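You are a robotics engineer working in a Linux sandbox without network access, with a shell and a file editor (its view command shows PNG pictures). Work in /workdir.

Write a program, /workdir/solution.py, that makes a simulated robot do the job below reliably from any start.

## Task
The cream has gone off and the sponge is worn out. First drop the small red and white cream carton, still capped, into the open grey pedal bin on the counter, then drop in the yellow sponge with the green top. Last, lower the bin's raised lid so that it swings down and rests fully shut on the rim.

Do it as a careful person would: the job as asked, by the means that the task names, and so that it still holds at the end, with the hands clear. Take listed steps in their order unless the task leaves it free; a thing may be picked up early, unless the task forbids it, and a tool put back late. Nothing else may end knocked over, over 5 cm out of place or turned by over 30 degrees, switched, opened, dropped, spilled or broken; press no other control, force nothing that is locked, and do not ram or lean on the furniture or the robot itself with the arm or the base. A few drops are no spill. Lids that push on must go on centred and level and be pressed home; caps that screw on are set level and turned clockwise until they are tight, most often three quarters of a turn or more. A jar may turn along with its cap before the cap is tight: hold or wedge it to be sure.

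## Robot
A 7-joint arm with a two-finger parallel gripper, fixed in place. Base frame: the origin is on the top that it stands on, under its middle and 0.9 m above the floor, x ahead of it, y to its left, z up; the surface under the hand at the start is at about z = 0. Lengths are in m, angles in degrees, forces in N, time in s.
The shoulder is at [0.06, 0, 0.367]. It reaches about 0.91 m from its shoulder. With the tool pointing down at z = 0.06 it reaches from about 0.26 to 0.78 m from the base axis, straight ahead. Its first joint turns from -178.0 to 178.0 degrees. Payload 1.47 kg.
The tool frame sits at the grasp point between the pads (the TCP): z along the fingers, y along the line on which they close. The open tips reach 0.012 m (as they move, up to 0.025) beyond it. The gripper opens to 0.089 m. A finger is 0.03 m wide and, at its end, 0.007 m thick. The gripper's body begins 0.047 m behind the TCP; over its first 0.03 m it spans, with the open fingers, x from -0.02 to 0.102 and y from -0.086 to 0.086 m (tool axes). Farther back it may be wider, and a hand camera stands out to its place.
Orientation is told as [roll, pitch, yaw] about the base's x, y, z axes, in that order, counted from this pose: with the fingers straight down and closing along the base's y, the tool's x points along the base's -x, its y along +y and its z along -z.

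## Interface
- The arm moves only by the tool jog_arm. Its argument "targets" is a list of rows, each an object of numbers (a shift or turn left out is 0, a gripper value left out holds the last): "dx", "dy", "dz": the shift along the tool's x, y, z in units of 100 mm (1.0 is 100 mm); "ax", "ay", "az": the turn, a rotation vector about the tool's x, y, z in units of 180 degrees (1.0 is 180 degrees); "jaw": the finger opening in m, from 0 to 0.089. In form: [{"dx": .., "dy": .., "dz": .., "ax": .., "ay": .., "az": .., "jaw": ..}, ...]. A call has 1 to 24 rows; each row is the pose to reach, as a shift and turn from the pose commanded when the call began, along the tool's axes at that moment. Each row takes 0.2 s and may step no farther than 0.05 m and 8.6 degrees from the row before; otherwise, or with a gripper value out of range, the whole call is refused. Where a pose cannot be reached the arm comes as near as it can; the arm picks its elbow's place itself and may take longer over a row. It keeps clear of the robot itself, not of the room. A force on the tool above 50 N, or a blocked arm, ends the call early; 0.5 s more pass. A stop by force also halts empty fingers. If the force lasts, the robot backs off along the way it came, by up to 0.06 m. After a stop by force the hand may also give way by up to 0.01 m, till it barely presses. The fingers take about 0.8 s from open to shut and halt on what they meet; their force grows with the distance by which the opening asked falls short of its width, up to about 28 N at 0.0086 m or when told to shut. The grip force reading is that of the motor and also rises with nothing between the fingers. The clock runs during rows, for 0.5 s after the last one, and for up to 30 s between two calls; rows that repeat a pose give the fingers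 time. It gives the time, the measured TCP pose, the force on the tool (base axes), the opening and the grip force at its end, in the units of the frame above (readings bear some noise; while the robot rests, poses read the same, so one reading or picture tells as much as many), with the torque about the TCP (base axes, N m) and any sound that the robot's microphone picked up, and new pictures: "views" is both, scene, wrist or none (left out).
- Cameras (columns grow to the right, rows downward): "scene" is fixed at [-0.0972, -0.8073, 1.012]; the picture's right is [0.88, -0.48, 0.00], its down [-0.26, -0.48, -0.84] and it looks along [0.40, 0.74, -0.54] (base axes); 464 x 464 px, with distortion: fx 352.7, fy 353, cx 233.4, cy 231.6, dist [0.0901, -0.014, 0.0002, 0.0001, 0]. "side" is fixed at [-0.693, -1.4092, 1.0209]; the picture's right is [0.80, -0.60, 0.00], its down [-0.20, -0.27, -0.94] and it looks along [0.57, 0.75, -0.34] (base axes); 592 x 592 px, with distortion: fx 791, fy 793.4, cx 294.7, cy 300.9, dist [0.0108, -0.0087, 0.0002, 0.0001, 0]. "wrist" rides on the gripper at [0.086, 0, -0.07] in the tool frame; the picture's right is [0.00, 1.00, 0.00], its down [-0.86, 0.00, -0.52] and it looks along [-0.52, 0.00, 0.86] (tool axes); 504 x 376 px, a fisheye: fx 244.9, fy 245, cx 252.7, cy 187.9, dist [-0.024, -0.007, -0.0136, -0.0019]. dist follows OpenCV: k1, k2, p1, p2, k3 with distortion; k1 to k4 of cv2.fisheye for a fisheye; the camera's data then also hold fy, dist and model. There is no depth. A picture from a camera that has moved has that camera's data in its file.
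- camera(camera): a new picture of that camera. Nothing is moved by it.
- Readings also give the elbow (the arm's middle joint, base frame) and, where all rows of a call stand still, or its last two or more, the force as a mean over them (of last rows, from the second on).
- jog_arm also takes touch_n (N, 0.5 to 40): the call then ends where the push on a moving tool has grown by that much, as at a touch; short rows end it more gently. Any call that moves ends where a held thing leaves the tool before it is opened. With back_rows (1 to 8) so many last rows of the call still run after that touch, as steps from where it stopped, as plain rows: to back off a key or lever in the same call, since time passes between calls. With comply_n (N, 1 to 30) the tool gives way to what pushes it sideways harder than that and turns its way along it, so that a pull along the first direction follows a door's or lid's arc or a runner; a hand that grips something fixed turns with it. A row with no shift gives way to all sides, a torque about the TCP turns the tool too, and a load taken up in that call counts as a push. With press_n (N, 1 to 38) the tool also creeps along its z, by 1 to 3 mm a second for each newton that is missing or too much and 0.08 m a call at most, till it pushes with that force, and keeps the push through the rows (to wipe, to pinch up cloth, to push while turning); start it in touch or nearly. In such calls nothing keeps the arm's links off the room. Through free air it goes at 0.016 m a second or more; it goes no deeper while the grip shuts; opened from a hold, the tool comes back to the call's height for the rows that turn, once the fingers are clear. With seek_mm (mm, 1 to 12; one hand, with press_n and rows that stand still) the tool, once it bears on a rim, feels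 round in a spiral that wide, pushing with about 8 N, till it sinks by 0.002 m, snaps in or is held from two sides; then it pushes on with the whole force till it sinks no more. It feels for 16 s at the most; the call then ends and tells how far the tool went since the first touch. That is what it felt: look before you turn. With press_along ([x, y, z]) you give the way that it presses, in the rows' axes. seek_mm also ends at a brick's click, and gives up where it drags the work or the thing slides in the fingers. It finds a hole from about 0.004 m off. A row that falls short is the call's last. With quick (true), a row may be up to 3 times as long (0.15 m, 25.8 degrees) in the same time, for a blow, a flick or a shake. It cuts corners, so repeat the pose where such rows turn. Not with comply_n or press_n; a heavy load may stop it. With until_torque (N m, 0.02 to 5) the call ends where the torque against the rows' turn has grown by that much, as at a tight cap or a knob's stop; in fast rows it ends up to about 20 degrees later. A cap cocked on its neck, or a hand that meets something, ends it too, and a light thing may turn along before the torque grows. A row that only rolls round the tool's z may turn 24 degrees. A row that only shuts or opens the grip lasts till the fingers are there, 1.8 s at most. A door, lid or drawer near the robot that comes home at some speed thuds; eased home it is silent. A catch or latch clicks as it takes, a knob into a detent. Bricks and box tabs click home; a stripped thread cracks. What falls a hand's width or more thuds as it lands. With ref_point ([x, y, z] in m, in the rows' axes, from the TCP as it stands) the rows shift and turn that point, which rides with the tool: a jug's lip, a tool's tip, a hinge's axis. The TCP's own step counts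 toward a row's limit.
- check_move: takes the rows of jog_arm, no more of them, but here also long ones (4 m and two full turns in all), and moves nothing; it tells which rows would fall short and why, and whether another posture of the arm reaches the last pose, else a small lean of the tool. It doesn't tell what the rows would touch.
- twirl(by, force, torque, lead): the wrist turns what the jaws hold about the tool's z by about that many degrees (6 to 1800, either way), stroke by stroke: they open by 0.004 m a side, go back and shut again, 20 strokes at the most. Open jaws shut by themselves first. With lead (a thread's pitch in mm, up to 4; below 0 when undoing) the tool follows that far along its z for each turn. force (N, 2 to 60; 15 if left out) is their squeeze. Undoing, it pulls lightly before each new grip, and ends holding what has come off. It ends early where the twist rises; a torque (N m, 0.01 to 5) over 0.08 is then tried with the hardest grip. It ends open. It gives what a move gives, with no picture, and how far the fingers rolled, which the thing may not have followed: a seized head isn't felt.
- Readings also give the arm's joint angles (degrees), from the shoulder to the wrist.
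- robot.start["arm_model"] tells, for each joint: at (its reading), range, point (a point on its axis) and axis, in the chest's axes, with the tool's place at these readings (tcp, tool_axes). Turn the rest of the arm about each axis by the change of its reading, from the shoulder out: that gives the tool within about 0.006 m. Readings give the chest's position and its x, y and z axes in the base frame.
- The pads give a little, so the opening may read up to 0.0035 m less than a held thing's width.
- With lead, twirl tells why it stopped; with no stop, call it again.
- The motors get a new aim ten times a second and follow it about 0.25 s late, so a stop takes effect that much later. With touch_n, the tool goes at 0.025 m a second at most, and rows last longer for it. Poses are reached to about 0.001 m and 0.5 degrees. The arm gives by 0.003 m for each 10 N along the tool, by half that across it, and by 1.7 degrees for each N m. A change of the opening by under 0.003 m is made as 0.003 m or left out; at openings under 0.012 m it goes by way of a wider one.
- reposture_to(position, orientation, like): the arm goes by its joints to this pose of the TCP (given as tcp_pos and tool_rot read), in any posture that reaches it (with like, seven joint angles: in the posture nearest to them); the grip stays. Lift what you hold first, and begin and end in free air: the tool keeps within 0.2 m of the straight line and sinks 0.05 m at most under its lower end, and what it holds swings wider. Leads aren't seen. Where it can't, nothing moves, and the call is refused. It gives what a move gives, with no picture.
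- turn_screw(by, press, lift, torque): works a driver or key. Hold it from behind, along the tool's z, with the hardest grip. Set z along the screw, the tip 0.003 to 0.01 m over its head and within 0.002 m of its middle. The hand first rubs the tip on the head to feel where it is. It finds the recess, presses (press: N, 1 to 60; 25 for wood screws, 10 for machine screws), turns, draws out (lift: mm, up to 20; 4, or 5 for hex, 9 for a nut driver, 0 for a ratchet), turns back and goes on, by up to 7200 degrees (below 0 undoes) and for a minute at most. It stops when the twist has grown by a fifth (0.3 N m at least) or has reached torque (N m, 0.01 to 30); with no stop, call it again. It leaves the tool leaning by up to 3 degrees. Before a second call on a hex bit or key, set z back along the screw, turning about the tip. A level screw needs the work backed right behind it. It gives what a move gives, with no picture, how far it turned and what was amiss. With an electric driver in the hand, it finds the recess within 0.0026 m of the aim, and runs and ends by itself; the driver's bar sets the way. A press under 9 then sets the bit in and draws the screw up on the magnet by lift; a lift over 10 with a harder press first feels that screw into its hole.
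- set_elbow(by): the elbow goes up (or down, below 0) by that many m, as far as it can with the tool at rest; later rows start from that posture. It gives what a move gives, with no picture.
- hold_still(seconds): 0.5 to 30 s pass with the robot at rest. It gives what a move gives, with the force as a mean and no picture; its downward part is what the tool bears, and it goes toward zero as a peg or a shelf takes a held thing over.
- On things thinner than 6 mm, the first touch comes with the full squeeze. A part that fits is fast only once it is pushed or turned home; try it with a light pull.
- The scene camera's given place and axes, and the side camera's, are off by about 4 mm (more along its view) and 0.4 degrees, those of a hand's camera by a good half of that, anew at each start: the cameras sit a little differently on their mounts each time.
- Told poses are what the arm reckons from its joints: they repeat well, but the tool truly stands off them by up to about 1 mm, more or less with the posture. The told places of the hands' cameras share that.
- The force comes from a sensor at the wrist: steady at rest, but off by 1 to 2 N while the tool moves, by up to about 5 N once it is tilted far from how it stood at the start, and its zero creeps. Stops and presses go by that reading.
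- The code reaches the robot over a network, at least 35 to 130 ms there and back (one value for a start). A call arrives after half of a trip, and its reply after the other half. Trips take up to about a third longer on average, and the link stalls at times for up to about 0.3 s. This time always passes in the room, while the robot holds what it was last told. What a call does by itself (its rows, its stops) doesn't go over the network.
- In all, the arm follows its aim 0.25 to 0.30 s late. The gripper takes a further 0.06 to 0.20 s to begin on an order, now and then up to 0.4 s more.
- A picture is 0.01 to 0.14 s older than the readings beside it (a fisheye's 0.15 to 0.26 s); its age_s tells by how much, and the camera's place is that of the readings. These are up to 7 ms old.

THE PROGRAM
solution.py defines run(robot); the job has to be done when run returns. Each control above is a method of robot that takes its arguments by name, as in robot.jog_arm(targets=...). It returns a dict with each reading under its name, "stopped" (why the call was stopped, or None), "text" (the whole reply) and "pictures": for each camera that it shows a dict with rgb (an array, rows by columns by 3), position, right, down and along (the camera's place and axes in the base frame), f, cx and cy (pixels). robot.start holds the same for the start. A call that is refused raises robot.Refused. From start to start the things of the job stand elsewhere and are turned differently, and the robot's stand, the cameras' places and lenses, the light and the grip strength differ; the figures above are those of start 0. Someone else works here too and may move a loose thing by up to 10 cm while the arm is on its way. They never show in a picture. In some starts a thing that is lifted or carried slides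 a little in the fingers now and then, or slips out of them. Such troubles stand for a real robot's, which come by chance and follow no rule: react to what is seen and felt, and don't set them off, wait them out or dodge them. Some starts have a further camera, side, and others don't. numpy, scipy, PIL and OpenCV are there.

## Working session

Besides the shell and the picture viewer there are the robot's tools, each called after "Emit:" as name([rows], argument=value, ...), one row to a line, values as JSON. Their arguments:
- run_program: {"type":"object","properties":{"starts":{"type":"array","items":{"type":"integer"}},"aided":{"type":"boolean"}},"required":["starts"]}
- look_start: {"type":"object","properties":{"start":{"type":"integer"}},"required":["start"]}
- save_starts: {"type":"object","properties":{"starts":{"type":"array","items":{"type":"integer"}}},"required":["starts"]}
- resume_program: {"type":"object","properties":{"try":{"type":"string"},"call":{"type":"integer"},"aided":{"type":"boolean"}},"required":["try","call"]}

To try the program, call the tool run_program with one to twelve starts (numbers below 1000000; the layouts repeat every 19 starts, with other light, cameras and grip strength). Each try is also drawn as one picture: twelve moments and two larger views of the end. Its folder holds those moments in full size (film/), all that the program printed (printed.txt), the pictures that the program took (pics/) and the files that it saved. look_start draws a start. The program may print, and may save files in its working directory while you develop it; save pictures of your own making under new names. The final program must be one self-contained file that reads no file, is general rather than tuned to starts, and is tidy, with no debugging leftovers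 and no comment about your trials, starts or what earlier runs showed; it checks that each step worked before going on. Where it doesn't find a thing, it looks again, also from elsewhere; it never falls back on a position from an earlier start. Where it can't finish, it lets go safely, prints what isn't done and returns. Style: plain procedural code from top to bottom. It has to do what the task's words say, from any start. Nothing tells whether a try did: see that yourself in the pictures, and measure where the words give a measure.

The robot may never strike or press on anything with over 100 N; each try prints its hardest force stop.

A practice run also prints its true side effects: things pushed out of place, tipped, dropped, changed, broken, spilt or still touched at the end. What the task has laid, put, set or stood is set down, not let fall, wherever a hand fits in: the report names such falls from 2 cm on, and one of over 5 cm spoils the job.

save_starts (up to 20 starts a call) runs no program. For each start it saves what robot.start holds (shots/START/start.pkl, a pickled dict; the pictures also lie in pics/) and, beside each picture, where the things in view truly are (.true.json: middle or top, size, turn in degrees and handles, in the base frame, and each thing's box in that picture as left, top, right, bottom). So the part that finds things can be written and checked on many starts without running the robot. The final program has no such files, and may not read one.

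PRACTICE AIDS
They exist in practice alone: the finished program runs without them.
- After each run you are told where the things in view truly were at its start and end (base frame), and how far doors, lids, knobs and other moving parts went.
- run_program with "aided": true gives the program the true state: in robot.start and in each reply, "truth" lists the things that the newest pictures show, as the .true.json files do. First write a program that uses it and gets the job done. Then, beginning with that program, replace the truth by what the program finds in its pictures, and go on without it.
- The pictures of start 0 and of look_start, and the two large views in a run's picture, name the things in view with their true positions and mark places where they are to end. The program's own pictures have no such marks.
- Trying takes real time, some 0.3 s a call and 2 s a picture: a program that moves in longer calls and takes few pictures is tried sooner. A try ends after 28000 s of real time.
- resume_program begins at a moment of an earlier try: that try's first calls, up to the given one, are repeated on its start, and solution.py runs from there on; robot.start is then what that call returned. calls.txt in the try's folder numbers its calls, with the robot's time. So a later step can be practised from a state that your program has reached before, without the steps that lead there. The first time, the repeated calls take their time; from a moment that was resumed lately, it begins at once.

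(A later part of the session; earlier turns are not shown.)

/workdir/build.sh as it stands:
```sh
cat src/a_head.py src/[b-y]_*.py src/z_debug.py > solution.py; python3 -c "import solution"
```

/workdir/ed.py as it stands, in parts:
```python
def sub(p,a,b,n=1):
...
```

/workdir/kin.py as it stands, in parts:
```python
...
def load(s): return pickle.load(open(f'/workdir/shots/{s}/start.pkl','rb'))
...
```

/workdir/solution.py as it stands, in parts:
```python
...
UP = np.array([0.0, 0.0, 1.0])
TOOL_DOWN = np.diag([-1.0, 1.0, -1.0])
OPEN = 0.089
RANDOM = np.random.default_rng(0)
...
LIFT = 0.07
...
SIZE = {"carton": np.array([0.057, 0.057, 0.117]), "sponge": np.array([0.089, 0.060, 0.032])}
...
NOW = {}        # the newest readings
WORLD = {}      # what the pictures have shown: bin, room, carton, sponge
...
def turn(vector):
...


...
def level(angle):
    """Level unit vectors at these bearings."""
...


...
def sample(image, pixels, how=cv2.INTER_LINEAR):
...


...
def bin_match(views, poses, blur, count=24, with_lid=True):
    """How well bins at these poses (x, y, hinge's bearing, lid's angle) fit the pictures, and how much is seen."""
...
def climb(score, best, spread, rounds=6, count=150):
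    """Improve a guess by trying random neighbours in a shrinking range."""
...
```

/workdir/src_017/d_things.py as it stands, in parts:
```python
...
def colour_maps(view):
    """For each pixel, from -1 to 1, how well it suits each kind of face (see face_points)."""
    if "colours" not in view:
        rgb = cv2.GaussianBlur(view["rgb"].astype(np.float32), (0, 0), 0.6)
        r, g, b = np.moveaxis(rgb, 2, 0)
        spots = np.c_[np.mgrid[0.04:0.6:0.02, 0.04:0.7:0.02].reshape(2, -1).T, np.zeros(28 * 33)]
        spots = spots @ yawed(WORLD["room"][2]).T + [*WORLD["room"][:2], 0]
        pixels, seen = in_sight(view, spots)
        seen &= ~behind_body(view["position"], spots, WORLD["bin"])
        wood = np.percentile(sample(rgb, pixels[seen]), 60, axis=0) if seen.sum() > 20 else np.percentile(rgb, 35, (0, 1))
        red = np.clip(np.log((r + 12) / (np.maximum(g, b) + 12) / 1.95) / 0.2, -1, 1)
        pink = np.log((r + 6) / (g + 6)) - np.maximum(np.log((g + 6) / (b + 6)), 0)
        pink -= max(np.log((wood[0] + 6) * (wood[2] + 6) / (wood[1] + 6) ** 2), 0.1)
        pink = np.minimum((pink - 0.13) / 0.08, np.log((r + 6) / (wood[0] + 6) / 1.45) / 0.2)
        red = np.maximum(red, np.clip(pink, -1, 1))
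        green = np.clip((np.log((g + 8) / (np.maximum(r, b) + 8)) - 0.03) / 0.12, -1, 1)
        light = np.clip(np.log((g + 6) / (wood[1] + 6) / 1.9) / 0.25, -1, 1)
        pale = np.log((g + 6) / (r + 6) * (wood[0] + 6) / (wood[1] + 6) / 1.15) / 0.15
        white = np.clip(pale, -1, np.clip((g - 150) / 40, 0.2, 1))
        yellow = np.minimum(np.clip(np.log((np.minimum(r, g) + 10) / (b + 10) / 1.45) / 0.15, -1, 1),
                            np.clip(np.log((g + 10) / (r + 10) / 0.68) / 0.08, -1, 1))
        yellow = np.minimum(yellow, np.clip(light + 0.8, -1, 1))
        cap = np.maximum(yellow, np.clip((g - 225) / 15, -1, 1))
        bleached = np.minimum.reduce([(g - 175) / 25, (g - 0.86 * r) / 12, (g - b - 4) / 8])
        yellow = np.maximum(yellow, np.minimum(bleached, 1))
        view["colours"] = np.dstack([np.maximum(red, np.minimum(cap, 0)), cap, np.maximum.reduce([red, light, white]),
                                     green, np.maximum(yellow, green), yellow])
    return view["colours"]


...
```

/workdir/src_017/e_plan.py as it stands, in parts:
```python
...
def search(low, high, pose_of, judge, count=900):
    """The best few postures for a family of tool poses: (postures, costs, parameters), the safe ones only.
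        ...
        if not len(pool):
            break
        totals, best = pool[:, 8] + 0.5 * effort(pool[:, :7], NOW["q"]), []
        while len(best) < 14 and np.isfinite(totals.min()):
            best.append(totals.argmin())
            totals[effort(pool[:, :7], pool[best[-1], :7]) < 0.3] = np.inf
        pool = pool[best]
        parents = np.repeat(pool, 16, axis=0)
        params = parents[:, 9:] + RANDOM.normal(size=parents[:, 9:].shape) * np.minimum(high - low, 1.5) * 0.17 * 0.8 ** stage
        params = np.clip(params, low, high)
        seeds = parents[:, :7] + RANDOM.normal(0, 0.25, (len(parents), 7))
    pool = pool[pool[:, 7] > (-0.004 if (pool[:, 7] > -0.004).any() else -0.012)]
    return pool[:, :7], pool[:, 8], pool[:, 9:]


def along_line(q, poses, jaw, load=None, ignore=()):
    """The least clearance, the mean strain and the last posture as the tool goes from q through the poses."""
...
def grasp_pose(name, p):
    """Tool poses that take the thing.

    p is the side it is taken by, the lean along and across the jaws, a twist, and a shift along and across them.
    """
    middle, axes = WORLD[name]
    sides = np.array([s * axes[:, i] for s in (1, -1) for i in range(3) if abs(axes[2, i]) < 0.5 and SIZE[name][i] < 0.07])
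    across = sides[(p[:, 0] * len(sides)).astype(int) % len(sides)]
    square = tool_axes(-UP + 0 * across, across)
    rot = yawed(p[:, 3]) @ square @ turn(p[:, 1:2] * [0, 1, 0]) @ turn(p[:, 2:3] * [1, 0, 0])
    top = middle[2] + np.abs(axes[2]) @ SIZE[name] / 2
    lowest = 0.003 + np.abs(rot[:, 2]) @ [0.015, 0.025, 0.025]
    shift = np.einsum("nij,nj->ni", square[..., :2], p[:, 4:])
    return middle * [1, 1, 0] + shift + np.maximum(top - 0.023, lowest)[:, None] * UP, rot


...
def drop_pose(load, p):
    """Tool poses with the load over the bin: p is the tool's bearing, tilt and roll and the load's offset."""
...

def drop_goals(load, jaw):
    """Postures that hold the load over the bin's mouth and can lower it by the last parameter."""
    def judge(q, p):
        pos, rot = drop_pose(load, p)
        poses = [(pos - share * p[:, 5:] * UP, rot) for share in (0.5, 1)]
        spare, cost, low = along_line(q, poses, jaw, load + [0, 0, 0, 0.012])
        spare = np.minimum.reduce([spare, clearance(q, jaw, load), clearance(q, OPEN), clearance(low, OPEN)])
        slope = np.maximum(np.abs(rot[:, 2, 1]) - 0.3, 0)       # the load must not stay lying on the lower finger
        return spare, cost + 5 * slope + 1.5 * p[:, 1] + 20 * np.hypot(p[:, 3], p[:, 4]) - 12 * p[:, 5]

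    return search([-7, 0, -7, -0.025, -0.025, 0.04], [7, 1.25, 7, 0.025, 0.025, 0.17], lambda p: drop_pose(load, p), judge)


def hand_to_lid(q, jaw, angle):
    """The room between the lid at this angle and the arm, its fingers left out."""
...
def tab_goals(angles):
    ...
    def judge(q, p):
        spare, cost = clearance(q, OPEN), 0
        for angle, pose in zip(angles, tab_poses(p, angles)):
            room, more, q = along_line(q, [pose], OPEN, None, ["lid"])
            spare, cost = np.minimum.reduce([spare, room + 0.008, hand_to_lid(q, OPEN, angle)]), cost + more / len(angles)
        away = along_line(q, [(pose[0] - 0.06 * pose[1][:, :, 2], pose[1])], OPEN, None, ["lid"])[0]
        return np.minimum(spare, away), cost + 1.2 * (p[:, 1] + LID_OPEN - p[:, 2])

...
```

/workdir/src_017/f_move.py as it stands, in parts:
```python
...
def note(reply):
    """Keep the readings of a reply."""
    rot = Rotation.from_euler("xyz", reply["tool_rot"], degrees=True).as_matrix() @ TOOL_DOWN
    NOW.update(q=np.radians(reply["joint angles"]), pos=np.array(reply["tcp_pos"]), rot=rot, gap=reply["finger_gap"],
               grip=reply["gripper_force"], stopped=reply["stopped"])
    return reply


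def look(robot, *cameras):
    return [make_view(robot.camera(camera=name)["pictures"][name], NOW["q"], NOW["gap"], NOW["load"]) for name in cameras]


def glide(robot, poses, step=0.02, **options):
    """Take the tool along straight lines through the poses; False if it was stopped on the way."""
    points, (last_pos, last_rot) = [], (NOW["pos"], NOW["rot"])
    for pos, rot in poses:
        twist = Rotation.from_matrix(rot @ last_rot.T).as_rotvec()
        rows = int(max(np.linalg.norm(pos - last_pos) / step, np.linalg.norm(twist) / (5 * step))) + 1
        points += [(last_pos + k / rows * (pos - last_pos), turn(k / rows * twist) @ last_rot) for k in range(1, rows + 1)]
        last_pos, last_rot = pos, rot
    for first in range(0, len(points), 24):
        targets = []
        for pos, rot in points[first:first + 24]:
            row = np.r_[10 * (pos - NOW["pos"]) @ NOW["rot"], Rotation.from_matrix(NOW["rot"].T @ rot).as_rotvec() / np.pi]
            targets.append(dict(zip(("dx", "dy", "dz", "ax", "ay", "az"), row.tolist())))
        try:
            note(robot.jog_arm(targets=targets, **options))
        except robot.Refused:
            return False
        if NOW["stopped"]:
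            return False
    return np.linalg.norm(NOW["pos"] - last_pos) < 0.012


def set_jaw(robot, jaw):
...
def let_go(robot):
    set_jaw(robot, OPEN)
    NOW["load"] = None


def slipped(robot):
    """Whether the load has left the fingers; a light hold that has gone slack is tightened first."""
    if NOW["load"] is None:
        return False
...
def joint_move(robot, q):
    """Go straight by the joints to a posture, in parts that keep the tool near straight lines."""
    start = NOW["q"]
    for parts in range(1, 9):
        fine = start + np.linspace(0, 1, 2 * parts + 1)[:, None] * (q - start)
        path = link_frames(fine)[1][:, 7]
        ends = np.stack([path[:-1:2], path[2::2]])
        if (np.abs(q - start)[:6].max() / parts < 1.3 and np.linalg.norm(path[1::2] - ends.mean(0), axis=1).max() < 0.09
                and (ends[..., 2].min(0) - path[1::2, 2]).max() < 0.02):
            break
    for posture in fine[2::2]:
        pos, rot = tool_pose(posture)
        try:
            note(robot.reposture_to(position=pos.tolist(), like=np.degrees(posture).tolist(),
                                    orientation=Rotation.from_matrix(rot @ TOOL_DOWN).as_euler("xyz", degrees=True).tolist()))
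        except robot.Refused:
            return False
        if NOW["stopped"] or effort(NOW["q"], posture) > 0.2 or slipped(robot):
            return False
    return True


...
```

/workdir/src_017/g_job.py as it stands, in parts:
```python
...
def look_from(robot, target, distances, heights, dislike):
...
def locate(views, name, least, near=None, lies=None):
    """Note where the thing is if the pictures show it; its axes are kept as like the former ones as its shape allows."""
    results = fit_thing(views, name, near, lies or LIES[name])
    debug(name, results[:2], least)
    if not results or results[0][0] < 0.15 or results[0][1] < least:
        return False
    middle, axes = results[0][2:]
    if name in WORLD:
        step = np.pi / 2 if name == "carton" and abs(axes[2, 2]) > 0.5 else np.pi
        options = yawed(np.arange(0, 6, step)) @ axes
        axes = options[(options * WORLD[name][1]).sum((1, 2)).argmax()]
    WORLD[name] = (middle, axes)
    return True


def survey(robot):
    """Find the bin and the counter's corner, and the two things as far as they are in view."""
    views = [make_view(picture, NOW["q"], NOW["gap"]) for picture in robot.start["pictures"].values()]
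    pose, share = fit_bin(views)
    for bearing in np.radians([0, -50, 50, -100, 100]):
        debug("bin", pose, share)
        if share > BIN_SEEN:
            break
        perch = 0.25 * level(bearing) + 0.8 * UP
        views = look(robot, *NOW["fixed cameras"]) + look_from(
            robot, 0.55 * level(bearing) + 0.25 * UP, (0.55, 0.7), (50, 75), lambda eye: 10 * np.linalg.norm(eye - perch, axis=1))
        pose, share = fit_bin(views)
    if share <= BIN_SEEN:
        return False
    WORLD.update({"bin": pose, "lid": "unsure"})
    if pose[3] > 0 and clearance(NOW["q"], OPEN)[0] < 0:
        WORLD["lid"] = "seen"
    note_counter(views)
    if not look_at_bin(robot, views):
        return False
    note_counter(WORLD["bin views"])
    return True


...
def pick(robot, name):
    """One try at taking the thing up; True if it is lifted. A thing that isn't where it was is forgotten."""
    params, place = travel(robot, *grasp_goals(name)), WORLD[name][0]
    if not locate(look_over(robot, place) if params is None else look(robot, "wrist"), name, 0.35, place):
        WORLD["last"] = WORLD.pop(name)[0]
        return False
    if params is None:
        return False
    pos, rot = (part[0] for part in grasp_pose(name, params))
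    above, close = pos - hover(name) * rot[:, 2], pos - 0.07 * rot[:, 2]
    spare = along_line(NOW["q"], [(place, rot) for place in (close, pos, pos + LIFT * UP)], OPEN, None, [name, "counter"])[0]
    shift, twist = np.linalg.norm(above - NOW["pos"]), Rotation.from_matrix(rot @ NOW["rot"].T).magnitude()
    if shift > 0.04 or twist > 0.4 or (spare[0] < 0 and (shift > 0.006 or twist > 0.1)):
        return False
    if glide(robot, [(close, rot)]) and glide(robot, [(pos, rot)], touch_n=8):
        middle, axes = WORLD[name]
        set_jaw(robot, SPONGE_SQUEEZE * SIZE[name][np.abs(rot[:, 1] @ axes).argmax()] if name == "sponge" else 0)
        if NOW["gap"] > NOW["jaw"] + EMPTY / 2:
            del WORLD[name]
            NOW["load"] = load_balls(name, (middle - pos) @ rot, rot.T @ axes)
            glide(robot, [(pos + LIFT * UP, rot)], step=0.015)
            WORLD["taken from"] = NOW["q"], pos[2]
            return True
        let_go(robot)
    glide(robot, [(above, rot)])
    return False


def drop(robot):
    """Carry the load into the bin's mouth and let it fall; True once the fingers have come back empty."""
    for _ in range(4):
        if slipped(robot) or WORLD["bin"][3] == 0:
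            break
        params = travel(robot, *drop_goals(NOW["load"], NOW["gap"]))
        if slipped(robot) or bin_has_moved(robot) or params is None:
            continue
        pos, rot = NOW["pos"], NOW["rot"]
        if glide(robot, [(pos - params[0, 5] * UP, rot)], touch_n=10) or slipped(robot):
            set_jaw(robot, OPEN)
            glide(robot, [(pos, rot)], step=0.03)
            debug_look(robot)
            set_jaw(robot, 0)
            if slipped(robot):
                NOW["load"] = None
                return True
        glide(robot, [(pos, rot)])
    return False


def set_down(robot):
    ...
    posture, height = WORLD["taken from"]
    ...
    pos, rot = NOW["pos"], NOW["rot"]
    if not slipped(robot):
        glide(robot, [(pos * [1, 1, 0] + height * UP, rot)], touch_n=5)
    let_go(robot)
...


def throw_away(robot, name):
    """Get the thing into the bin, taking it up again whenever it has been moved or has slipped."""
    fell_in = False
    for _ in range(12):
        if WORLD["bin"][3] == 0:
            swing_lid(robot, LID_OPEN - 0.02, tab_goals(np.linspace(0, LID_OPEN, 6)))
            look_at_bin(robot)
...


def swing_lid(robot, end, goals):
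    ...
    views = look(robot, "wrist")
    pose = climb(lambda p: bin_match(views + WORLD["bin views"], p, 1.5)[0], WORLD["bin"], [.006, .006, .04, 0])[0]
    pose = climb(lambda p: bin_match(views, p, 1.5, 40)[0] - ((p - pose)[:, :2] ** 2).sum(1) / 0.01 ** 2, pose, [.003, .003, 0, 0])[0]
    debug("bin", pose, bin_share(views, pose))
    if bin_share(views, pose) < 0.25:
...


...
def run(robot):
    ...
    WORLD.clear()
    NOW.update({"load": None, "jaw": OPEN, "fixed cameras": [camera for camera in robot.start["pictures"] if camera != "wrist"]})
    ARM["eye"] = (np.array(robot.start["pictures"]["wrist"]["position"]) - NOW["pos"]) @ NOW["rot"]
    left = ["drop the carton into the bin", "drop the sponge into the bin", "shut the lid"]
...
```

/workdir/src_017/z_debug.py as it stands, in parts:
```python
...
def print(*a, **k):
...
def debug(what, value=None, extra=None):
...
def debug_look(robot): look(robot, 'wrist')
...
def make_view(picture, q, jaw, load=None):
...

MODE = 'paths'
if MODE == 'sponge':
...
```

```bash
cd /workdir; export OMP_NUM_THREADS=1; cat > e20.py <<'EOF'
from ed import *
sub('d_things.py', '''        wood = np.percentile(sample(rgb, pixels[seen]), 60, axis=0) if seen.sum() > 20 else np.percentile(rgb, 35, (0, 1))
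''', '''        if seen.sum() > 20:
            wood = np.percentile(sample(rgb, pixels[seen]), 60, axis=0)
        else:
            wood = np.percentile(rgb, 35, axis=(0, 1))
''')
sub('e_plan.py', '''        params = parents[:, 9:] + RANDOM.normal(size=parents[:, 9:].shape) * np.minimum(high - low, 1.5) * 0.17 * 0.8 ** stage
        params = np.clip(params, low, high)
''', '''        spread = np.minimum(high - low, 1.5) * 0.17 * 0.8 ** stage
        params = np.clip(RANDOM.normal(parents[:, 9:], spread), low, high)
''')
sub('e_plan.py', '''    sides = np.array([s * axes[:, i] for s in (1, -1) for i in range(3) if abs(axes[2, i]) < 0.5 and SIZE[name][i] < 0.07])
''', '''    narrow = axes.T[(np.abs(axes[2]) < 0.5) & (SIZE[name] < 0.07)]
    sides = np.vstack([narrow, -narrow])
''')
sub('e_plan.py', '''    return search([-7, 0, -7, -0.025, -0.025, 0.04], [7, 1.25, 7, 0.025, 0.025, 0.17], lambda p: drop_pose(load, p), judge)
''', '''    return search([-7, 0, -7, -0.025, -0.025, 0.04], [7, 1.25, 7, 0.025, 0.025, 0.17],
                  lambda p: drop_pose(load, p), judge)
''')
sub('e_plan.py', '''            spare, cost = np.minimum.reduce([spare, room + 0.008, hand_to_lid(q, OPEN, angle)]), cost + more / len(angles)
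''', '''            spare = np.minimum.reduce([spare, room + 0.008, hand_to_lid(q, OPEN, angle)])
            cost = cost + more / len(angles)
''')
sub('f_move.py', '''    return [make_view(robot.camera(camera=name)["pictures"][name], NOW["q"], NOW["gap"], NOW["load"]) for name in cameras]
''', '''    pictures = [robot.camera(camera=name)["pictures"][name] for name in cameras]
    return [make_view(picture, NOW["q"], NOW["gap"], NOW["load"]) for picture in pictures]
''')
sub('f_move.py', '''        points += [(last_pos + k / rows * (pos - last_pos), turn(k / rows * twist) @ last_rot) for k in range(1, rows + 1)]
''', '''        shares = np.arange(1, rows + 1) / rows
        points += [(last_pos + share * (pos - last_pos), turn(share * twist) @ last_rot) for share in shares]
''')
sub('f_move.py', '''            row = np.r_[10 * (pos - NOW["pos"]) @ NOW["rot"], Rotation.from_matrix(NOW["rot"].T @ rot).as_rotvec() / np.pi]
''', '''            twist = Rotation.from_matrix(NOW["rot"].T @ rot).as_rotvec()
            row = np.r_[10 * (pos - NOW["pos"]) @ NOW["rot"], twist / np.pi]
''')
sub('f_move.py', '''        try:
            note(robot.reposture_to(position=pos.tolist(), like=np.degrees(posture).tolist(),
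                                    orientation=Rotation.from_matrix(rot @ TOOL_DOWN).as_euler("xyz", degrees=True).tolist()))
''', '''        angles = Rotation.from_matrix(rot @ TOOL_DOWN).as_euler("xyz", degrees=True).tolist()
        try:
            note(robot.reposture_to(position=pos.tolist(), orientation=angles, like=np.degrees(posture).tolist()))
''')
sub('f_move.py', '''               grip=reply["gripper_force"], stopped=reply["stopped"])
    return reply
''', '''               stopped=reply["stopped"], thud="thud" in reply["text"])
''')
sub('g_job.py', '''    """Note where the thing is if the pictures show it; its axes are kept as like the former ones as its shape allows."""
''', '''    """Note where the thing is if the pictures show it, with its axes as like the former ones as its shape allows."""
''')
sub('g_job.py', '''        perch = 0.25 * level(bearing) + 0.8 * UP
        views = look(robot, *NOW["fixed cameras"]) + look_from(
            robot, 0.55 * level(bearing) + 0.25 * UP, (0.55, 0.7), (50, 75), lambda eye: 10 * np.linalg.norm(eye - perch, axis=1))
''', '''        perch, target = 0.25 * level(bearing) + 0.8 * UP, 0.55 * level(bearing) + 0.25 * UP
        views = look(robot, *NOW["fixed cameras"])
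        views += look_from(robot, target, (0.55, 0.7), (50, 75), lambda eye: 10 * np.linalg.norm(eye - perch, axis=1))
''')
sub('g_job.py', '''    spare = along_line(NOW["q"], [(place, rot) for place in (close, pos, pos + LIFT * UP)], OPEN, None, [name, "counter"])[0]
''', '''    poses = [(close, rot), (pos, rot), (pos + LIFT * UP, rot)]
    spare = along_line(NOW["q"], poses, OPEN, None, [name, "counter"])[0]
''')
sub('g_job.py', '''    if glide(robot, [(close, rot)]) and glide(robot, [(pos, rot)], touch_n=8):
''', '''    if glide(robot, poses[:1]) and glide(robot, poses[1:2], touch_n=8):
''')
sub('g_job.py', '''            glide(robot, [(pos + LIFT * UP, rot)], step=0.015)
''', '''            glide(robot, poses[2:], step=0.015)
''')
sub('g_job.py', '''    pose = climb(lambda p: bin_match(views + WORLD["bin views"], p, 1.5)[0], WORLD["bin"], [.006, .006, .04, 0])[0]
    pose = climb(lambda p: bin_match(views, p, 1.5, 40)[0] - ((p - pose)[:, :2] ** 2).sum(1) / 0.01 ** 2, pose, [.003, .003, 0, 0])[0]
''', '''    rough = climb(lambda p: bin_match(views + WORLD["bin views"], p, 1.5)[0], WORLD["bin"], [.006, .006, .04, 0])[0]
    pose = climb(lambda p: bin_match(views, p, 1.5, 40)[0] - ((p - rough)[:, :2] ** 2).sum(1) / 0.01 ** 2,
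                 rough, [.003, .003, 0, 0])[0]
''')
sub('g_job.py', '''    NOW.update({"load": None, "jaw": OPEN, "fixed cameras": [camera for camera in robot.start["pictures"] if camera != "wrist"]})
''', '''    NOW.update(load=None, jaw=OPEN)
    NOW["fixed cameras"] = [camera for camera in robot.start["pictures"] if camera != "wrist"]
''')
sub('g_job.py', '''    """Carry the load into the bin's mouth and let it fall; True once the fingers have come back empty."""
''', '''    """Carry the load into the bin's mouth and let it fall; True if it is heard to land and the fingers are empty."""
''')
sub('g_job.py', '''            set_jaw(robot, OPEN)
            glide(robot, [(pos, rot)], step=0.03)
            debug_look(robot)
            set_jaw(robot, 0)
            if slipped(robot):
''', '''            set_jaw(robot, OPEN)
            landed = NOW["thud"]
            glide(robot, [(pos, rot)], step=0.03)
            debug_look(robot)
            set_jaw(robot, 0)
            if landed and slipped(robot):
''')
sub('g_job.py', '''    """Get the thing into the bin, taking it up again whenever it has been moved or has slipped."""
''', '''    """Get the thing into the bin, taking it up again whenever it has been moved or has slipped.

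    If it has left the fingers over the bin unheard, it counts as in only once it shows nowhere on the counter.
    """
''')
sub('g_job.py', 'height * UP, rot)], touch_n=5)', 'height * UP, rot)], touch_n=8)')
sub('z_debug.py', "MODE = 'paths'", "MODE = ''")
EOF
python3 e20.py; grep -n '"grip"' src/*; awk 'length>120{print FILENAME": "FNR": "length": "$0}' src/[a-g]_*.py
cat > final.sh <<'EOF'
cat src/[a-g]_*.py | grep -v -E '^\s*debug(_look)?\(' > solution.py; python3 -c "import solution"
EOF
sh final.sh; grep -n -i debug solution.py; grep -n while solution.py; wc solution.py
python3 - <<'EOF'
import pickle
s=pickle.load(open('/workdir/shots/200/start.pkl','rb')); print(s.keys()); print(s['text'][:400]); print(s['stopped'])
EOF
python3 - <<'EOF'
import ast,re
src=open('/workdir/solution.py').read(); t=ast.parse(src)
top=[n.name for n in t.body if isinstance(n,ast.FunctionDef)]+[x.id for n in t.body if isinstance(n,ast.Assign) for x in ast.walk(n) if isinstance(x,ast.Name) and isinstance(x.ctx,ast.Store)]
loads=[x.id for x in ast.walk(t) if isinstance(x,ast.Name) and isinstance(x.ctx,ast.Load)]
print('unused top', [n for n in top if n not in loads])
for f in ast.walk(t):
    if isinstance(f,ast.FunctionDef):
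        st={x.id for x in ast.walk(f) if isinstance(x,ast.Name) and isinstance(x.ctx,ast.Store)}|{a.arg for a in f.args.args}
        ld={x.id for x in ast.walk(f) if isinstance(x,ast.Name) and isinstance(x.ctx,ast.Load)}
        if st-ld-{'_'}: print(f.name, st-ld-{'_'})
EOF
```

```text
697:        while len(best) < 14 and np.isfinite(totals.min()):
 1345  9086 68068 solution.py
dict_keys(['stopped', 'text', 'time_s', 'tcp_pos', 'tool_rot', 'ft_force', 'wrist_torque', 'finger_gap', 'gripper_force', 'joint angles', 'elbow', 'chest position', 'chest axes', 'pictures', 'arm_model'])
time_s: 0.0
tcp_pos: [0.3207, -0.0595, 0.5897]
tool_rot: [0.1, -0.1, 0.0]
ft_force: [0.0, 0.0, 0.0]
wrist_torque: [0.0, 0.0, 0.0]
finger_gap: 0.0889
gripper_force: 0.1
joint angles: [82.1, -55.0, -32.3, 96.1, -34.2, 128.8, -140.9]
elbow: [0.0579, -0.2171, 0.5709]
chest position: [0.0001, 0.0001, 0.3671]
chest axes: [[1.0, 0.0, 0.0], [0.0, 1.0, 0.0], [0.0, 0.0, 1.0]]
None
unused top ['run']
```

Emit:
run_program(starts=[300,301,302,303,304,305,306,307,308,309,310,311])

```text
start 300: the program ran to its end; ended at 119 s after 51 calls; force stops 0; side effects: none; picture: runs/018_start300/film.png
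truly, at the start (base frame, m): heavy cream carton middle [0.23, -0.27, 0.067], turned -139.0 degrees; pedal bin middle [0.201, -0.678, 0.173], turned 85.0 degrees; sponge middle [-0.006, -0.319, 0.016]; pedal bin lid middle [0.054, -0.666, 0.474], turned to 94.0 degrees (shut 0.0, open 94.0); lid middle [0.6, -0.296, 0.357], turned -82.0 degrees
truly, at the end (base frame, m): heavy cream carton middle [0.256, -0.698, 0.09], turned -87.0 degrees; pedal bin middle [0.201, -0.678, 0.173], turned 85.0 degrees; sponge middle [0.155, -0.68, 0.056]; pedal bin lid middle [0.202, -0.678, 0.363], turned to -0.0 degrees (shut 0.0, open 94.0)
truly, parts that move: pedal bin lid turns from 0 (shut) to 94 (open) degrees: 94 at the start, -0 to 94 on the way, -0 at the end; slow cooker dial turns from 0 (shut) to 180 (open) degrees: 0 at the start, 0 to 0 on the way, 0 at the end; dish cupboard drawer slides from 0 (shut) to 465 (open) mm: -0 at the start, -0 to -0 on the way, -0 at the end; dial turns from 0 (shut) to 355 (open) degrees: 0 at the start, 0 to 0 on the way, 0 at the end; pedal turns from 0 (shut) to 6 (open) degrees: -0 at the start, -0 to -0 on the way, -0 at the end
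The carton and the sponge are in the bin and its lid is shut.

start 301: the program ran to its end; ended at 132 s after 51 calls; force stops 0; side effects: none; picture: runs/018_start301/film.png
truly, at the start (base frame, m): heavy cream carton middle [0.173, -0.344, 0.067], turned -176.0 degrees; pedal bin middle [0.194, -0.641, 0.173], turned -175.0 degrees; sponge middle [-0.014, -0.534, 0.016]; pedal bin lid middle [0.207, -0.788, 0.474], turned to 94.0 degrees (shut 0.0, open 94.0)
truly, at the end (base frame, m): heavy cream carton middle [0.221, -0.695, 0.091], turned 28.0 degrees; pedal bin middle [0.193, -0.642, 0.173], turned -175.0 degrees; sponge middle [0.156, -0.584, 0.072]; pedal bin lid middle [0.193, -0.641, 0.363], turned to -0.0 degrees (shut 0.0, open 94.0); dial middle [0.626, -0.424, 0.31], turned to 0.0 degrees (shut 0.0, open 355.0); kitchen timer middle [0.626, -0.424, 0.279], turned -80.0 degrees; black spice shelf middle [0.611, -0.337, 0.23], turned -78.0 degrees
truly, parts that move: pedal bin lid turns from 0 (shut) to 94 (open) degrees: 94 at the start, -0 to 94 on the way, -0 at the end; dial turns from 0 (shut) to 355 (open) degrees: 0 at the start, 0 to 0 on the way, 0 at the end; pedal turns from 0 (shut) to 6 (open) degrees: -0 at the start, -0 to -0 on the way, -0 at the end; dish cupboard drawer slides from 0 (shut) to 465 (open) mm: -0 at the start, -0 to -0 on the way, -0 at the end; slow cooker dial turns from 0 (shut) to 180 (open) degrees: 0 at the start, 0 to 0 on the way, 0 at the end
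The carton and the sponge are in the bin and its lid is shut.

start 302: the program ran to its end; ended at 133 s after 55 calls; force stops 0; side effects: none; picture: runs/018_start302/film.png
truly, at the start (base frame, m): heavy cream carton middle [0.049, 0.255, 0.067], turned 68.0 degrees; pedal bin middle [0.188, 0.492, 0.173], turned 26.0 degrees; sponge middle [0.323, 0.179, 0.016]; pedal bin lid middle [0.123, 0.625, 0.474], turned to 94.0 degrees (shut 0.0, open 94.0)
truly, at the end (base frame, m): heavy cream carton middle [0.157, 0.543, 0.091], turned -64.0 degrees; pedal bin middle [0.188, 0.492, 0.173], turned 26.0 degrees; sponge middle [0.221, 0.427, 0.072]; pedal bin lid middle [0.189, 0.491, 0.363], turned to -0.0 degrees (shut 0.0, open 94.0)
truly, parts that move: pedal bin lid turns from 0 (shut) to 94 (open) degrees: 94 at the start, -0 to 94 on the way, -0 at the end; pedal turns from 0 (shut) to 6 (open) degrees: -0 at the start, -0 to -0 on the way, -0 at the end; dish cupboard drawer slides from 0 (shut) to 465 (open) mm: -0 at the start, -0 to -0 on the way, -0 at the end; slow cooker dial turns from 0 (shut) to 180 (open) degrees: 0 at the start, 0 to 0 on the way, 0 at the end; dial turns from 0 (shut) to 355 (open) degrees: 0 at the start, 0 to 0 on the way, 0 at the end
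The carton and the sponge are in the bin and its lid is shut.

start 303: the program ran to its end; ended at 132 s after 51 calls; force stops 0; side effects: none; picture: runs/018_start303/film.png
truly, at the start (base frame, m): heavy cream carton middle [0.182, -0.413, 0.067], turned -178.0 degrees; pedal bin middle [0.133, -0.656, 0.173], turned -94.0 degrees; sponge middle [0.052, -0.288, 0.016]; pedal bin lid middle [0.281, -0.666, 0.474], turned to 94.0 degrees (shut 0.0, open 94.0); lid middle [0.6, -0.246, 0.357], turned -82.0 degrees; cinnamon jar middle [0.6, -0.246, 0.312], turned -82.0 degrees; lid middle [0.612, -0.305, 0.357], turned -82.0 degrees
truly, at the end (base frame, m): heavy cream carton middle [0.133, -0.674, 0.091], turned -88.0 degrees; pedal bin middle [0.133, -0.656, 0.173], turned -94.0 degrees; sponge middle [0.082, -0.604, 0.071]; pedal bin lid middle [0.132, -0.656, 0.363], turned to -0.0 degrees (shut 0.0, open 94.0)
truly, parts that move: pedal bin lid turns from 0 (shut) to 94 (open) degrees: 94 at the start, -0 to 94 on the way, -0 at the end; dial turns from 0 (shut) to 355 (open) degrees: 0 at the start, 0 to 0 on the way, 0 at the end; pedal turns from 0 (shut) to 6 (open) degrees: -0 at the start, -0 to -0 on the way, -0 at the end
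The carton and the sponge are in the bin and its lid is shut.

start 304: the program ran to its end; ended at 128 s after 53 calls; force stops 0; side effects: none; picture: runs/018_start304/film.png
truly, at the start (base frame, m): heavy cream carton middle [0.382, 0.088, 0.067], turned -10.0 degrees; pedal bin middle [0.471, -0.15, 0.173], turned 59.0 degrees; sponge middle [0.151, -0.247, 0.016]; pedal bin lid middle [0.344, -0.074, 0.474], turned to 94.0 degrees (shut 0.0, open 94.0); lid middle [0.528, 0.321, 0.357], turned -37.0 degrees; lid middle [0.578, 0.288, 0.357], turned -37.0 degrees; cinnamon jar middle [0.528, 0.321, 0.312], turned -37.0 degrees; nutmeg jar middle [0.578, 0.288, 0.312], turned -37.0 degrees
truly, at the end (base frame, m): heavy cream carton middle [0.431, -0.11, 0.088], turned -50.0 degrees; pedal bin middle [0.471, -0.15, 0.173], turned 59.0 degrees; sponge middle [0.51, -0.097, 0.04]; pedal bin lid middle [0.472, -0.15, 0.363], turned to -0.0 degrees (shut 0.0, open 94.0); lid middle [0.578, 0.288, 0.357], turned -37.0 degrees; lid middle [0.528, 0.321, 0.357], turned -37.0 degrees; dial middle [0.636, 0.249, 0.31], turned to 0.0 degrees (shut 0.0, open 355.0); nutmeg jar middle [0.578, 0.288, 0.312], turned -37.0 degrees; cinnamon jar middle [0.528, 0.321, 0.312], turned -37.0 degrees; kitchen timer middle [0.636, 0.249, 0.279], turned -35.0 degrees
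truly, parts that move: pedal bin lid turns from 0 (shut) to 94 (open) degrees: 94 at the start, -0 to 94 on the way, -0 at the end; dial turns from 0 (shut) to 355 (open) degrees: 0 at the start, 0 to 0 on the way, 0 at the end; pedal turns from 0 (shut) to 6 (open) degrees: -0 at the start, -0 to -0 on the way, -0 at the end
The carton and the sponge are in the bin and its lid is shut.

start 305: the program ran to its end; ended at 156 s after 70 calls; force stops 0; side effects: none; picture: runs/018_start305/film.png
truly, at the start (base frame, m): heavy cream carton middle [0.15, -0.182, 0.067], turned 168.0 degrees; pedal bin middle [0.266, -0.522, 0.173], turned 90.0 degrees; sponge middle [0.029, -0.59, 0.016]; pedal bin lid middle [0.118, -0.521, 0.474], turned to 94.0 degrees (shut 0.0, open 94.0); cinnamon jar middle [0.6, -0.246, 0.312], turned -82.0 degrees
truly, at the end (base frame, m): pedal bin middle [0.266, -0.522, 0.173], turned 90.0 degrees; pedal bin lid middle [0.267, -0.522, 0.363], turned to -0.0 degrees (shut 0.0, open 94.0); lid middle [0.612, -0.305, 0.357], turned -82.0 degrees; lid middle [0.6, -0.246, 0.357], turned -82.0 degrees; dial middle [0.626, -0.374, 0.31], turned to 0.0 degrees (shut 0.0, open 355.0); nutmeg jar middle [0.612, -0.305, 0.312], turned -82.0 degrees; cinnamon jar middle [0.6, -0.246, 0.312], turned -82.0 degrees; kitchen timer middle [0.626, -0.374, 0.279], turned -80.0 degrees; black spice shelf middle [0.611, -0.287, 0.23], turned -78.0 degrees
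truly, parts that move: pedal bin lid turns from 0 (shut) to 94 (open) degrees: 94 at the start, -0 to 94 on the way, -0 at the end; dial turns from 0 (shut) to 355 (open) degrees: 0 at the start, 0 to 0 on the way, 0 at the end; pedal turns from 0 (shut) to 6 (open) degrees: -0 at the start, -0 to -0 on the way, -0 at the end; slow cooker dial turns from 0 (shut) to 180 (open) degrees: 0 at the start, 0 to 0 on the way, 0 at the end
The carton and the sponge are in the bin and its lid is shut.

start 306: the program ran to its end; ended at 145 s after 54 calls; force stops 0; side effects: none; picture: runs/018_start306/film.png
truly, at the start (base frame, m): heavy cream carton middle [0.248, 0.314, 0.067], turned -162.0 degrees; pedal bin middle [0.478, 0.219, 0.173], turned 89.0 degrees; sponge middle [0.362, -0.033, 0.016]; pedal bin lid middle [0.33, 0.222, 0.474], turned to 94.0 degrees (shut 0.0, open 94.0)
truly, at the end (base frame, m): heavy cream carton middle [0.492, 0.227, 0.091], turned 83.0 degrees; pedal bin middle [0.478, 0.219, 0.173], turned 89.0 degrees; sponge middle [0.445, 0.174, 0.04]; pedal bin lid middle [0.479, 0.219, 0.363], turned to -0.0 degrees (shut 0.0, open 94.0)
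truly, parts that move: pedal bin lid turns from 0 (shut) to 94 (open) degrees: 94 at the start, -0 to 94 on the way, -0 at the end; dish cupboard drawer slides from 0 (shut) to 465 (open) mm: -0 at the start, -0 to -0 on the way, -0 at the end; pedal turns from 0 (shut) to 6 (open) degrees: -0 at the start, -0 to -0 on the way, -0 at the end; dial turns from 0 (shut) to 355 (open) degrees: 0 at the start, 0 to 0 on the way, 0 at the end
The carton and the sponge are in the bin and its lid is shut.

start 307: the program ran to its end; ended at 120 s after 51 calls; force stops 0; side effects: none; picture: runs/018_start307/film.png
truly, at the start (base frame, m): heavy cream carton middle [0.147, -0.205, 0.067], turned 153.0 degrees; pedal bin middle [0.198, -0.588, 0.173], turned 12.0 degrees; sponge middle [0.023, -0.212, 0.016]; pedal bin lid middle [0.167, -0.443, 0.474], turned to 94.0 degrees (shut 0.0, open 94.0); lid middle [0.6, -0.246, 0.357], turned -82.0 degrees; cinnamon jar middle [0.6, -0.246, 0.312], turned -82.0 degrees; lid middle [0.612, -0.305, 0.357], turned -82.0 degrees
truly, at the end (base frame, m): heavy cream carton middle [0.174, -0.598, 0.091], turned 39.0 degrees; pedal bin middle [0.198, -0.588, 0.173], turned 12.0 degrees; sponge middle [0.236, -0.545, 0.04]; pedal bin lid middle [0.198, -0.589, 0.363], turned to -0.0 degrees (shut 0.0, open 94.0)
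truly, parts that move: pedal bin lid turns from 0 (shut) to 94 (open) degrees: 94 at the start, -0 to 94 on the way, -0 at the end; dial turns from 0 (shut) to 355 (open) degrees: 0 at the start, 0 to 0 on the way, 0 at the end; slow cooker dial turns from 0 (shut) to 180 (open) degrees: 0 at the start, 0 to 0 on the way, 0 at the end; pedal turns from 0 (shut) to 6 (open) degrees: -0 at the start, -0 to -0 on the way, -0 at the end
The carton and the sponge are in the bin and its lid is shut.

start 308: the program ran to its end; ended at 161 s after 70 calls; force stops 0; side effects: none; picture: runs/018_start308/film.png
truly, at the start (base frame, m): heavy cream carton middle [0.375, 0.133, 0.067], turned -12.0 degrees; pedal bin middle [0.661, 0.215, 0.173], turned 159.0 degrees; sponge middle [0.531, -0.009, 0.016]; pedal bin lid middle [0.608, 0.077, 0.474], turned to 94.0 degrees (shut 0.0, open 94.0); lid middle [0.375, 0.133, 0.131], turned -12.0 degrees; slow cooker dial middle [-0.15, 0.204, 0.043], turned to 0.0 degrees (shut 0.0, open 180.0)
truly, at the end (base frame, m): pedal bin middle [0.661, 0.215, 0.173], turned 159.0 degrees; pedal bin lid middle [0.661, 0.216, 0.363], turned to -0.0 degrees (shut 0.0, open 94.0)
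truly, parts that move: pedal bin lid turns from 0 (shut) to 94 (open) degrees: 94 at the start, -0 to 94 on the way, -0 at the end; slow cooker dial turns from 0 (shut) to 180 (open) degrees: 0 at the start, 0 to 0 on the way, 0 at the end; dial turns from 0 (shut) to 355 (open) degrees: 0 at the start, 0 to 0 on the way, 0 at the end; dish cupboard drawer slides from 0 (shut) to 465 (open) mm: -0 at the start, -0 to -0 on the way, -0 at the end; pedal turns from 0 (shut) to 6 (open) degrees: -0 at the start, -0 to -0 on the way, -0 at the end; kitchen scale tare button slides from 0 (shut) to 2 (open) mm: -0 at the start, -0 to -0 on the way, -0 at the end
The carton and the sponge are in the bin and its lid is shut.

start 309: the program ran to its end; ended at 128 s after 51 calls; force stops 0; side effects: none; picture: runs/018_start309/film.png
truly, at the start (base frame, m): heavy cream carton middle [0.032, 0.339, 0.067], turned -2.0 degrees; pedal bin middle [0.335, 0.668, 0.173], turned -134.0 degrees; sponge middle [0.303, 0.167, 0.016]; pedal bin lid middle [0.442, 0.565, 0.474], turned to 94.0 degrees (shut 0.0, open 94.0)
truly, at the end (base frame, m): heavy cream carton middle [0.346, 0.673, 0.091], turned -141.0 degrees; pedal bin middle [0.335, 0.668, 0.173], turned -134.0 degrees; sponge middle [0.317, 0.592, 0.057]; pedal bin lid middle [0.334, 0.668, 0.363], turned to -0.0 degrees (shut 0.0, open 94.0)
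truly, parts that move: pedal bin lid turns from 0 (shut) to 94 (open) degrees: 94 at the start, -0 to 94 on the way, -0 at the end; slow cooker dial turns from 0 (shut) to 180 (open) degrees: 0 at the start, 0 to 0 on the way, 0 at the end; dial turns from 0 (shut) to 355 (open) degrees: 0 at the start, 0 to 0 on the way, 0 at the end; pedal turns from 0 (shut) to 6 (open) degrees: -0 at the start, -0 to -0 on the way, -0 at the end; kitchen scale tare button slides from 0 (shut) to 2 (open) mm: -0 at the start, -0 to -0 on the way, -0 at the end; dish cupboard drawer slides from 0 (shut) to 465 (open) mm: -0 at the start, -0 to -0 on the way, -0 at the end
The carton and the sponge are in the bin and its lid is shut.

start 310: the program ran to its end; ended at 133 s after 54 calls; force stops 0; side effects: none; picture: runs/018_start310/film.png
truly, at the start (base frame, m): heavy cream carton middle [0.247, -0.213, 0.067], turned -148.0 degrees; pedal bin middle [0.25, -0.5, 0.173], turned 90.0 degrees; sponge middle [0.067, -0.586, 0.016]; pedal bin lid middle [0.102, -0.5, 0.474], turned to 94.0 degrees (shut 0.0, open 94.0); lid middle [0.6, -0.196, 0.357], turned -82.0 degrees; cinnamon jar middle [0.6, -0.196, 0.312], turned -82.0 degrees
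truly, at the end (base frame, m): heavy cream carton middle [0.247, -0.505, 0.091], turned 126.0 degrees; pedal bin middle [0.25, -0.5, 0.173], turned 90.0 degrees; sponge middle [0.212, -0.468, 0.057]; pedal bin lid middle [0.251, -0.5, 0.363], turned to -0.0 degrees (shut 0.0, open 94.0)
truly, parts that move: pedal bin lid turns from 0 (shut) to 94 (open) degrees: 94 at the start, -0 to 94 on the way, -0 at the end; dial turns from 0 (shut) to 355 (open) degrees: 0 at the start, 0 to 0 on the way, 0 at the end; pedal turns from 0 (shut) to 6 (open) degrees: -0 at the start, -0 to -0 on the way, -0 at the end; dish cupboard drawer slides from 0 (shut) to 465 (open) mm: -0 at the start, -0 to -0 on the way, -0 at the end; slow cooker dial turns from 0 (shut) to 180 (open) degrees: 0 at the start, 0 to 0 on the way, 0 at the end
The carton and the sponge are in the bin and its lid is shut.

start 311: the program ran to its end; ended at 130 s after 51 calls; force stops 0; side effects: none; picture: runs/018_start311/film.png
truly, at the start (base frame, m): heavy cream carton middle [0.067, 0.255, 0.067], turned -122.0 degrees; pedal bin middle [0.26, 0.559, 0.173], turned 44.0 degrees; sponge middle [0.308, 0.184, 0.016]; pedal bin lid middle [0.157, 0.665, 0.474], turned to 94.0 degrees (shut 0.0, open 94.0)
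truly, at the end (base frame, m): heavy cream carton middle [0.307, 0.556, 0.052], turned -37.0 degrees; pedal bin middle [0.26, 0.559, 0.173], turned 44.0 degrees; sponge middle [0.197, 0.558, 0.057]; pedal bin lid middle [0.261, 0.558, 0.363], turned to -0.0 degrees (shut 0.0, open 94.0)
truly, parts that move: pedal bin lid turns from 0 (shut) to 94 (open) degrees: 94 at the start, -0 to 94 on the way, -0 at the end; pedal turns from 0 (shut) to 6 (open) degrees: -0 at the start, -0 to -0 on the way, -0 at the end; dish cupboard drawer slides from 0 (shut) to 465 (open) mm: -0 at the start, -0 to -0 on the way, -0 at the end; slow cooker dial turns from 0 (shut) to 180 (open) degrees: 0 at the start, 0 to 0 on the way, 0 at the end; dial turns from 0 (shut) to 355 (open) degrees: 0 at the start, 0 to 0 on the way, 0 at the end
The carton and the sponge are in the bin and its lid is shut.
```

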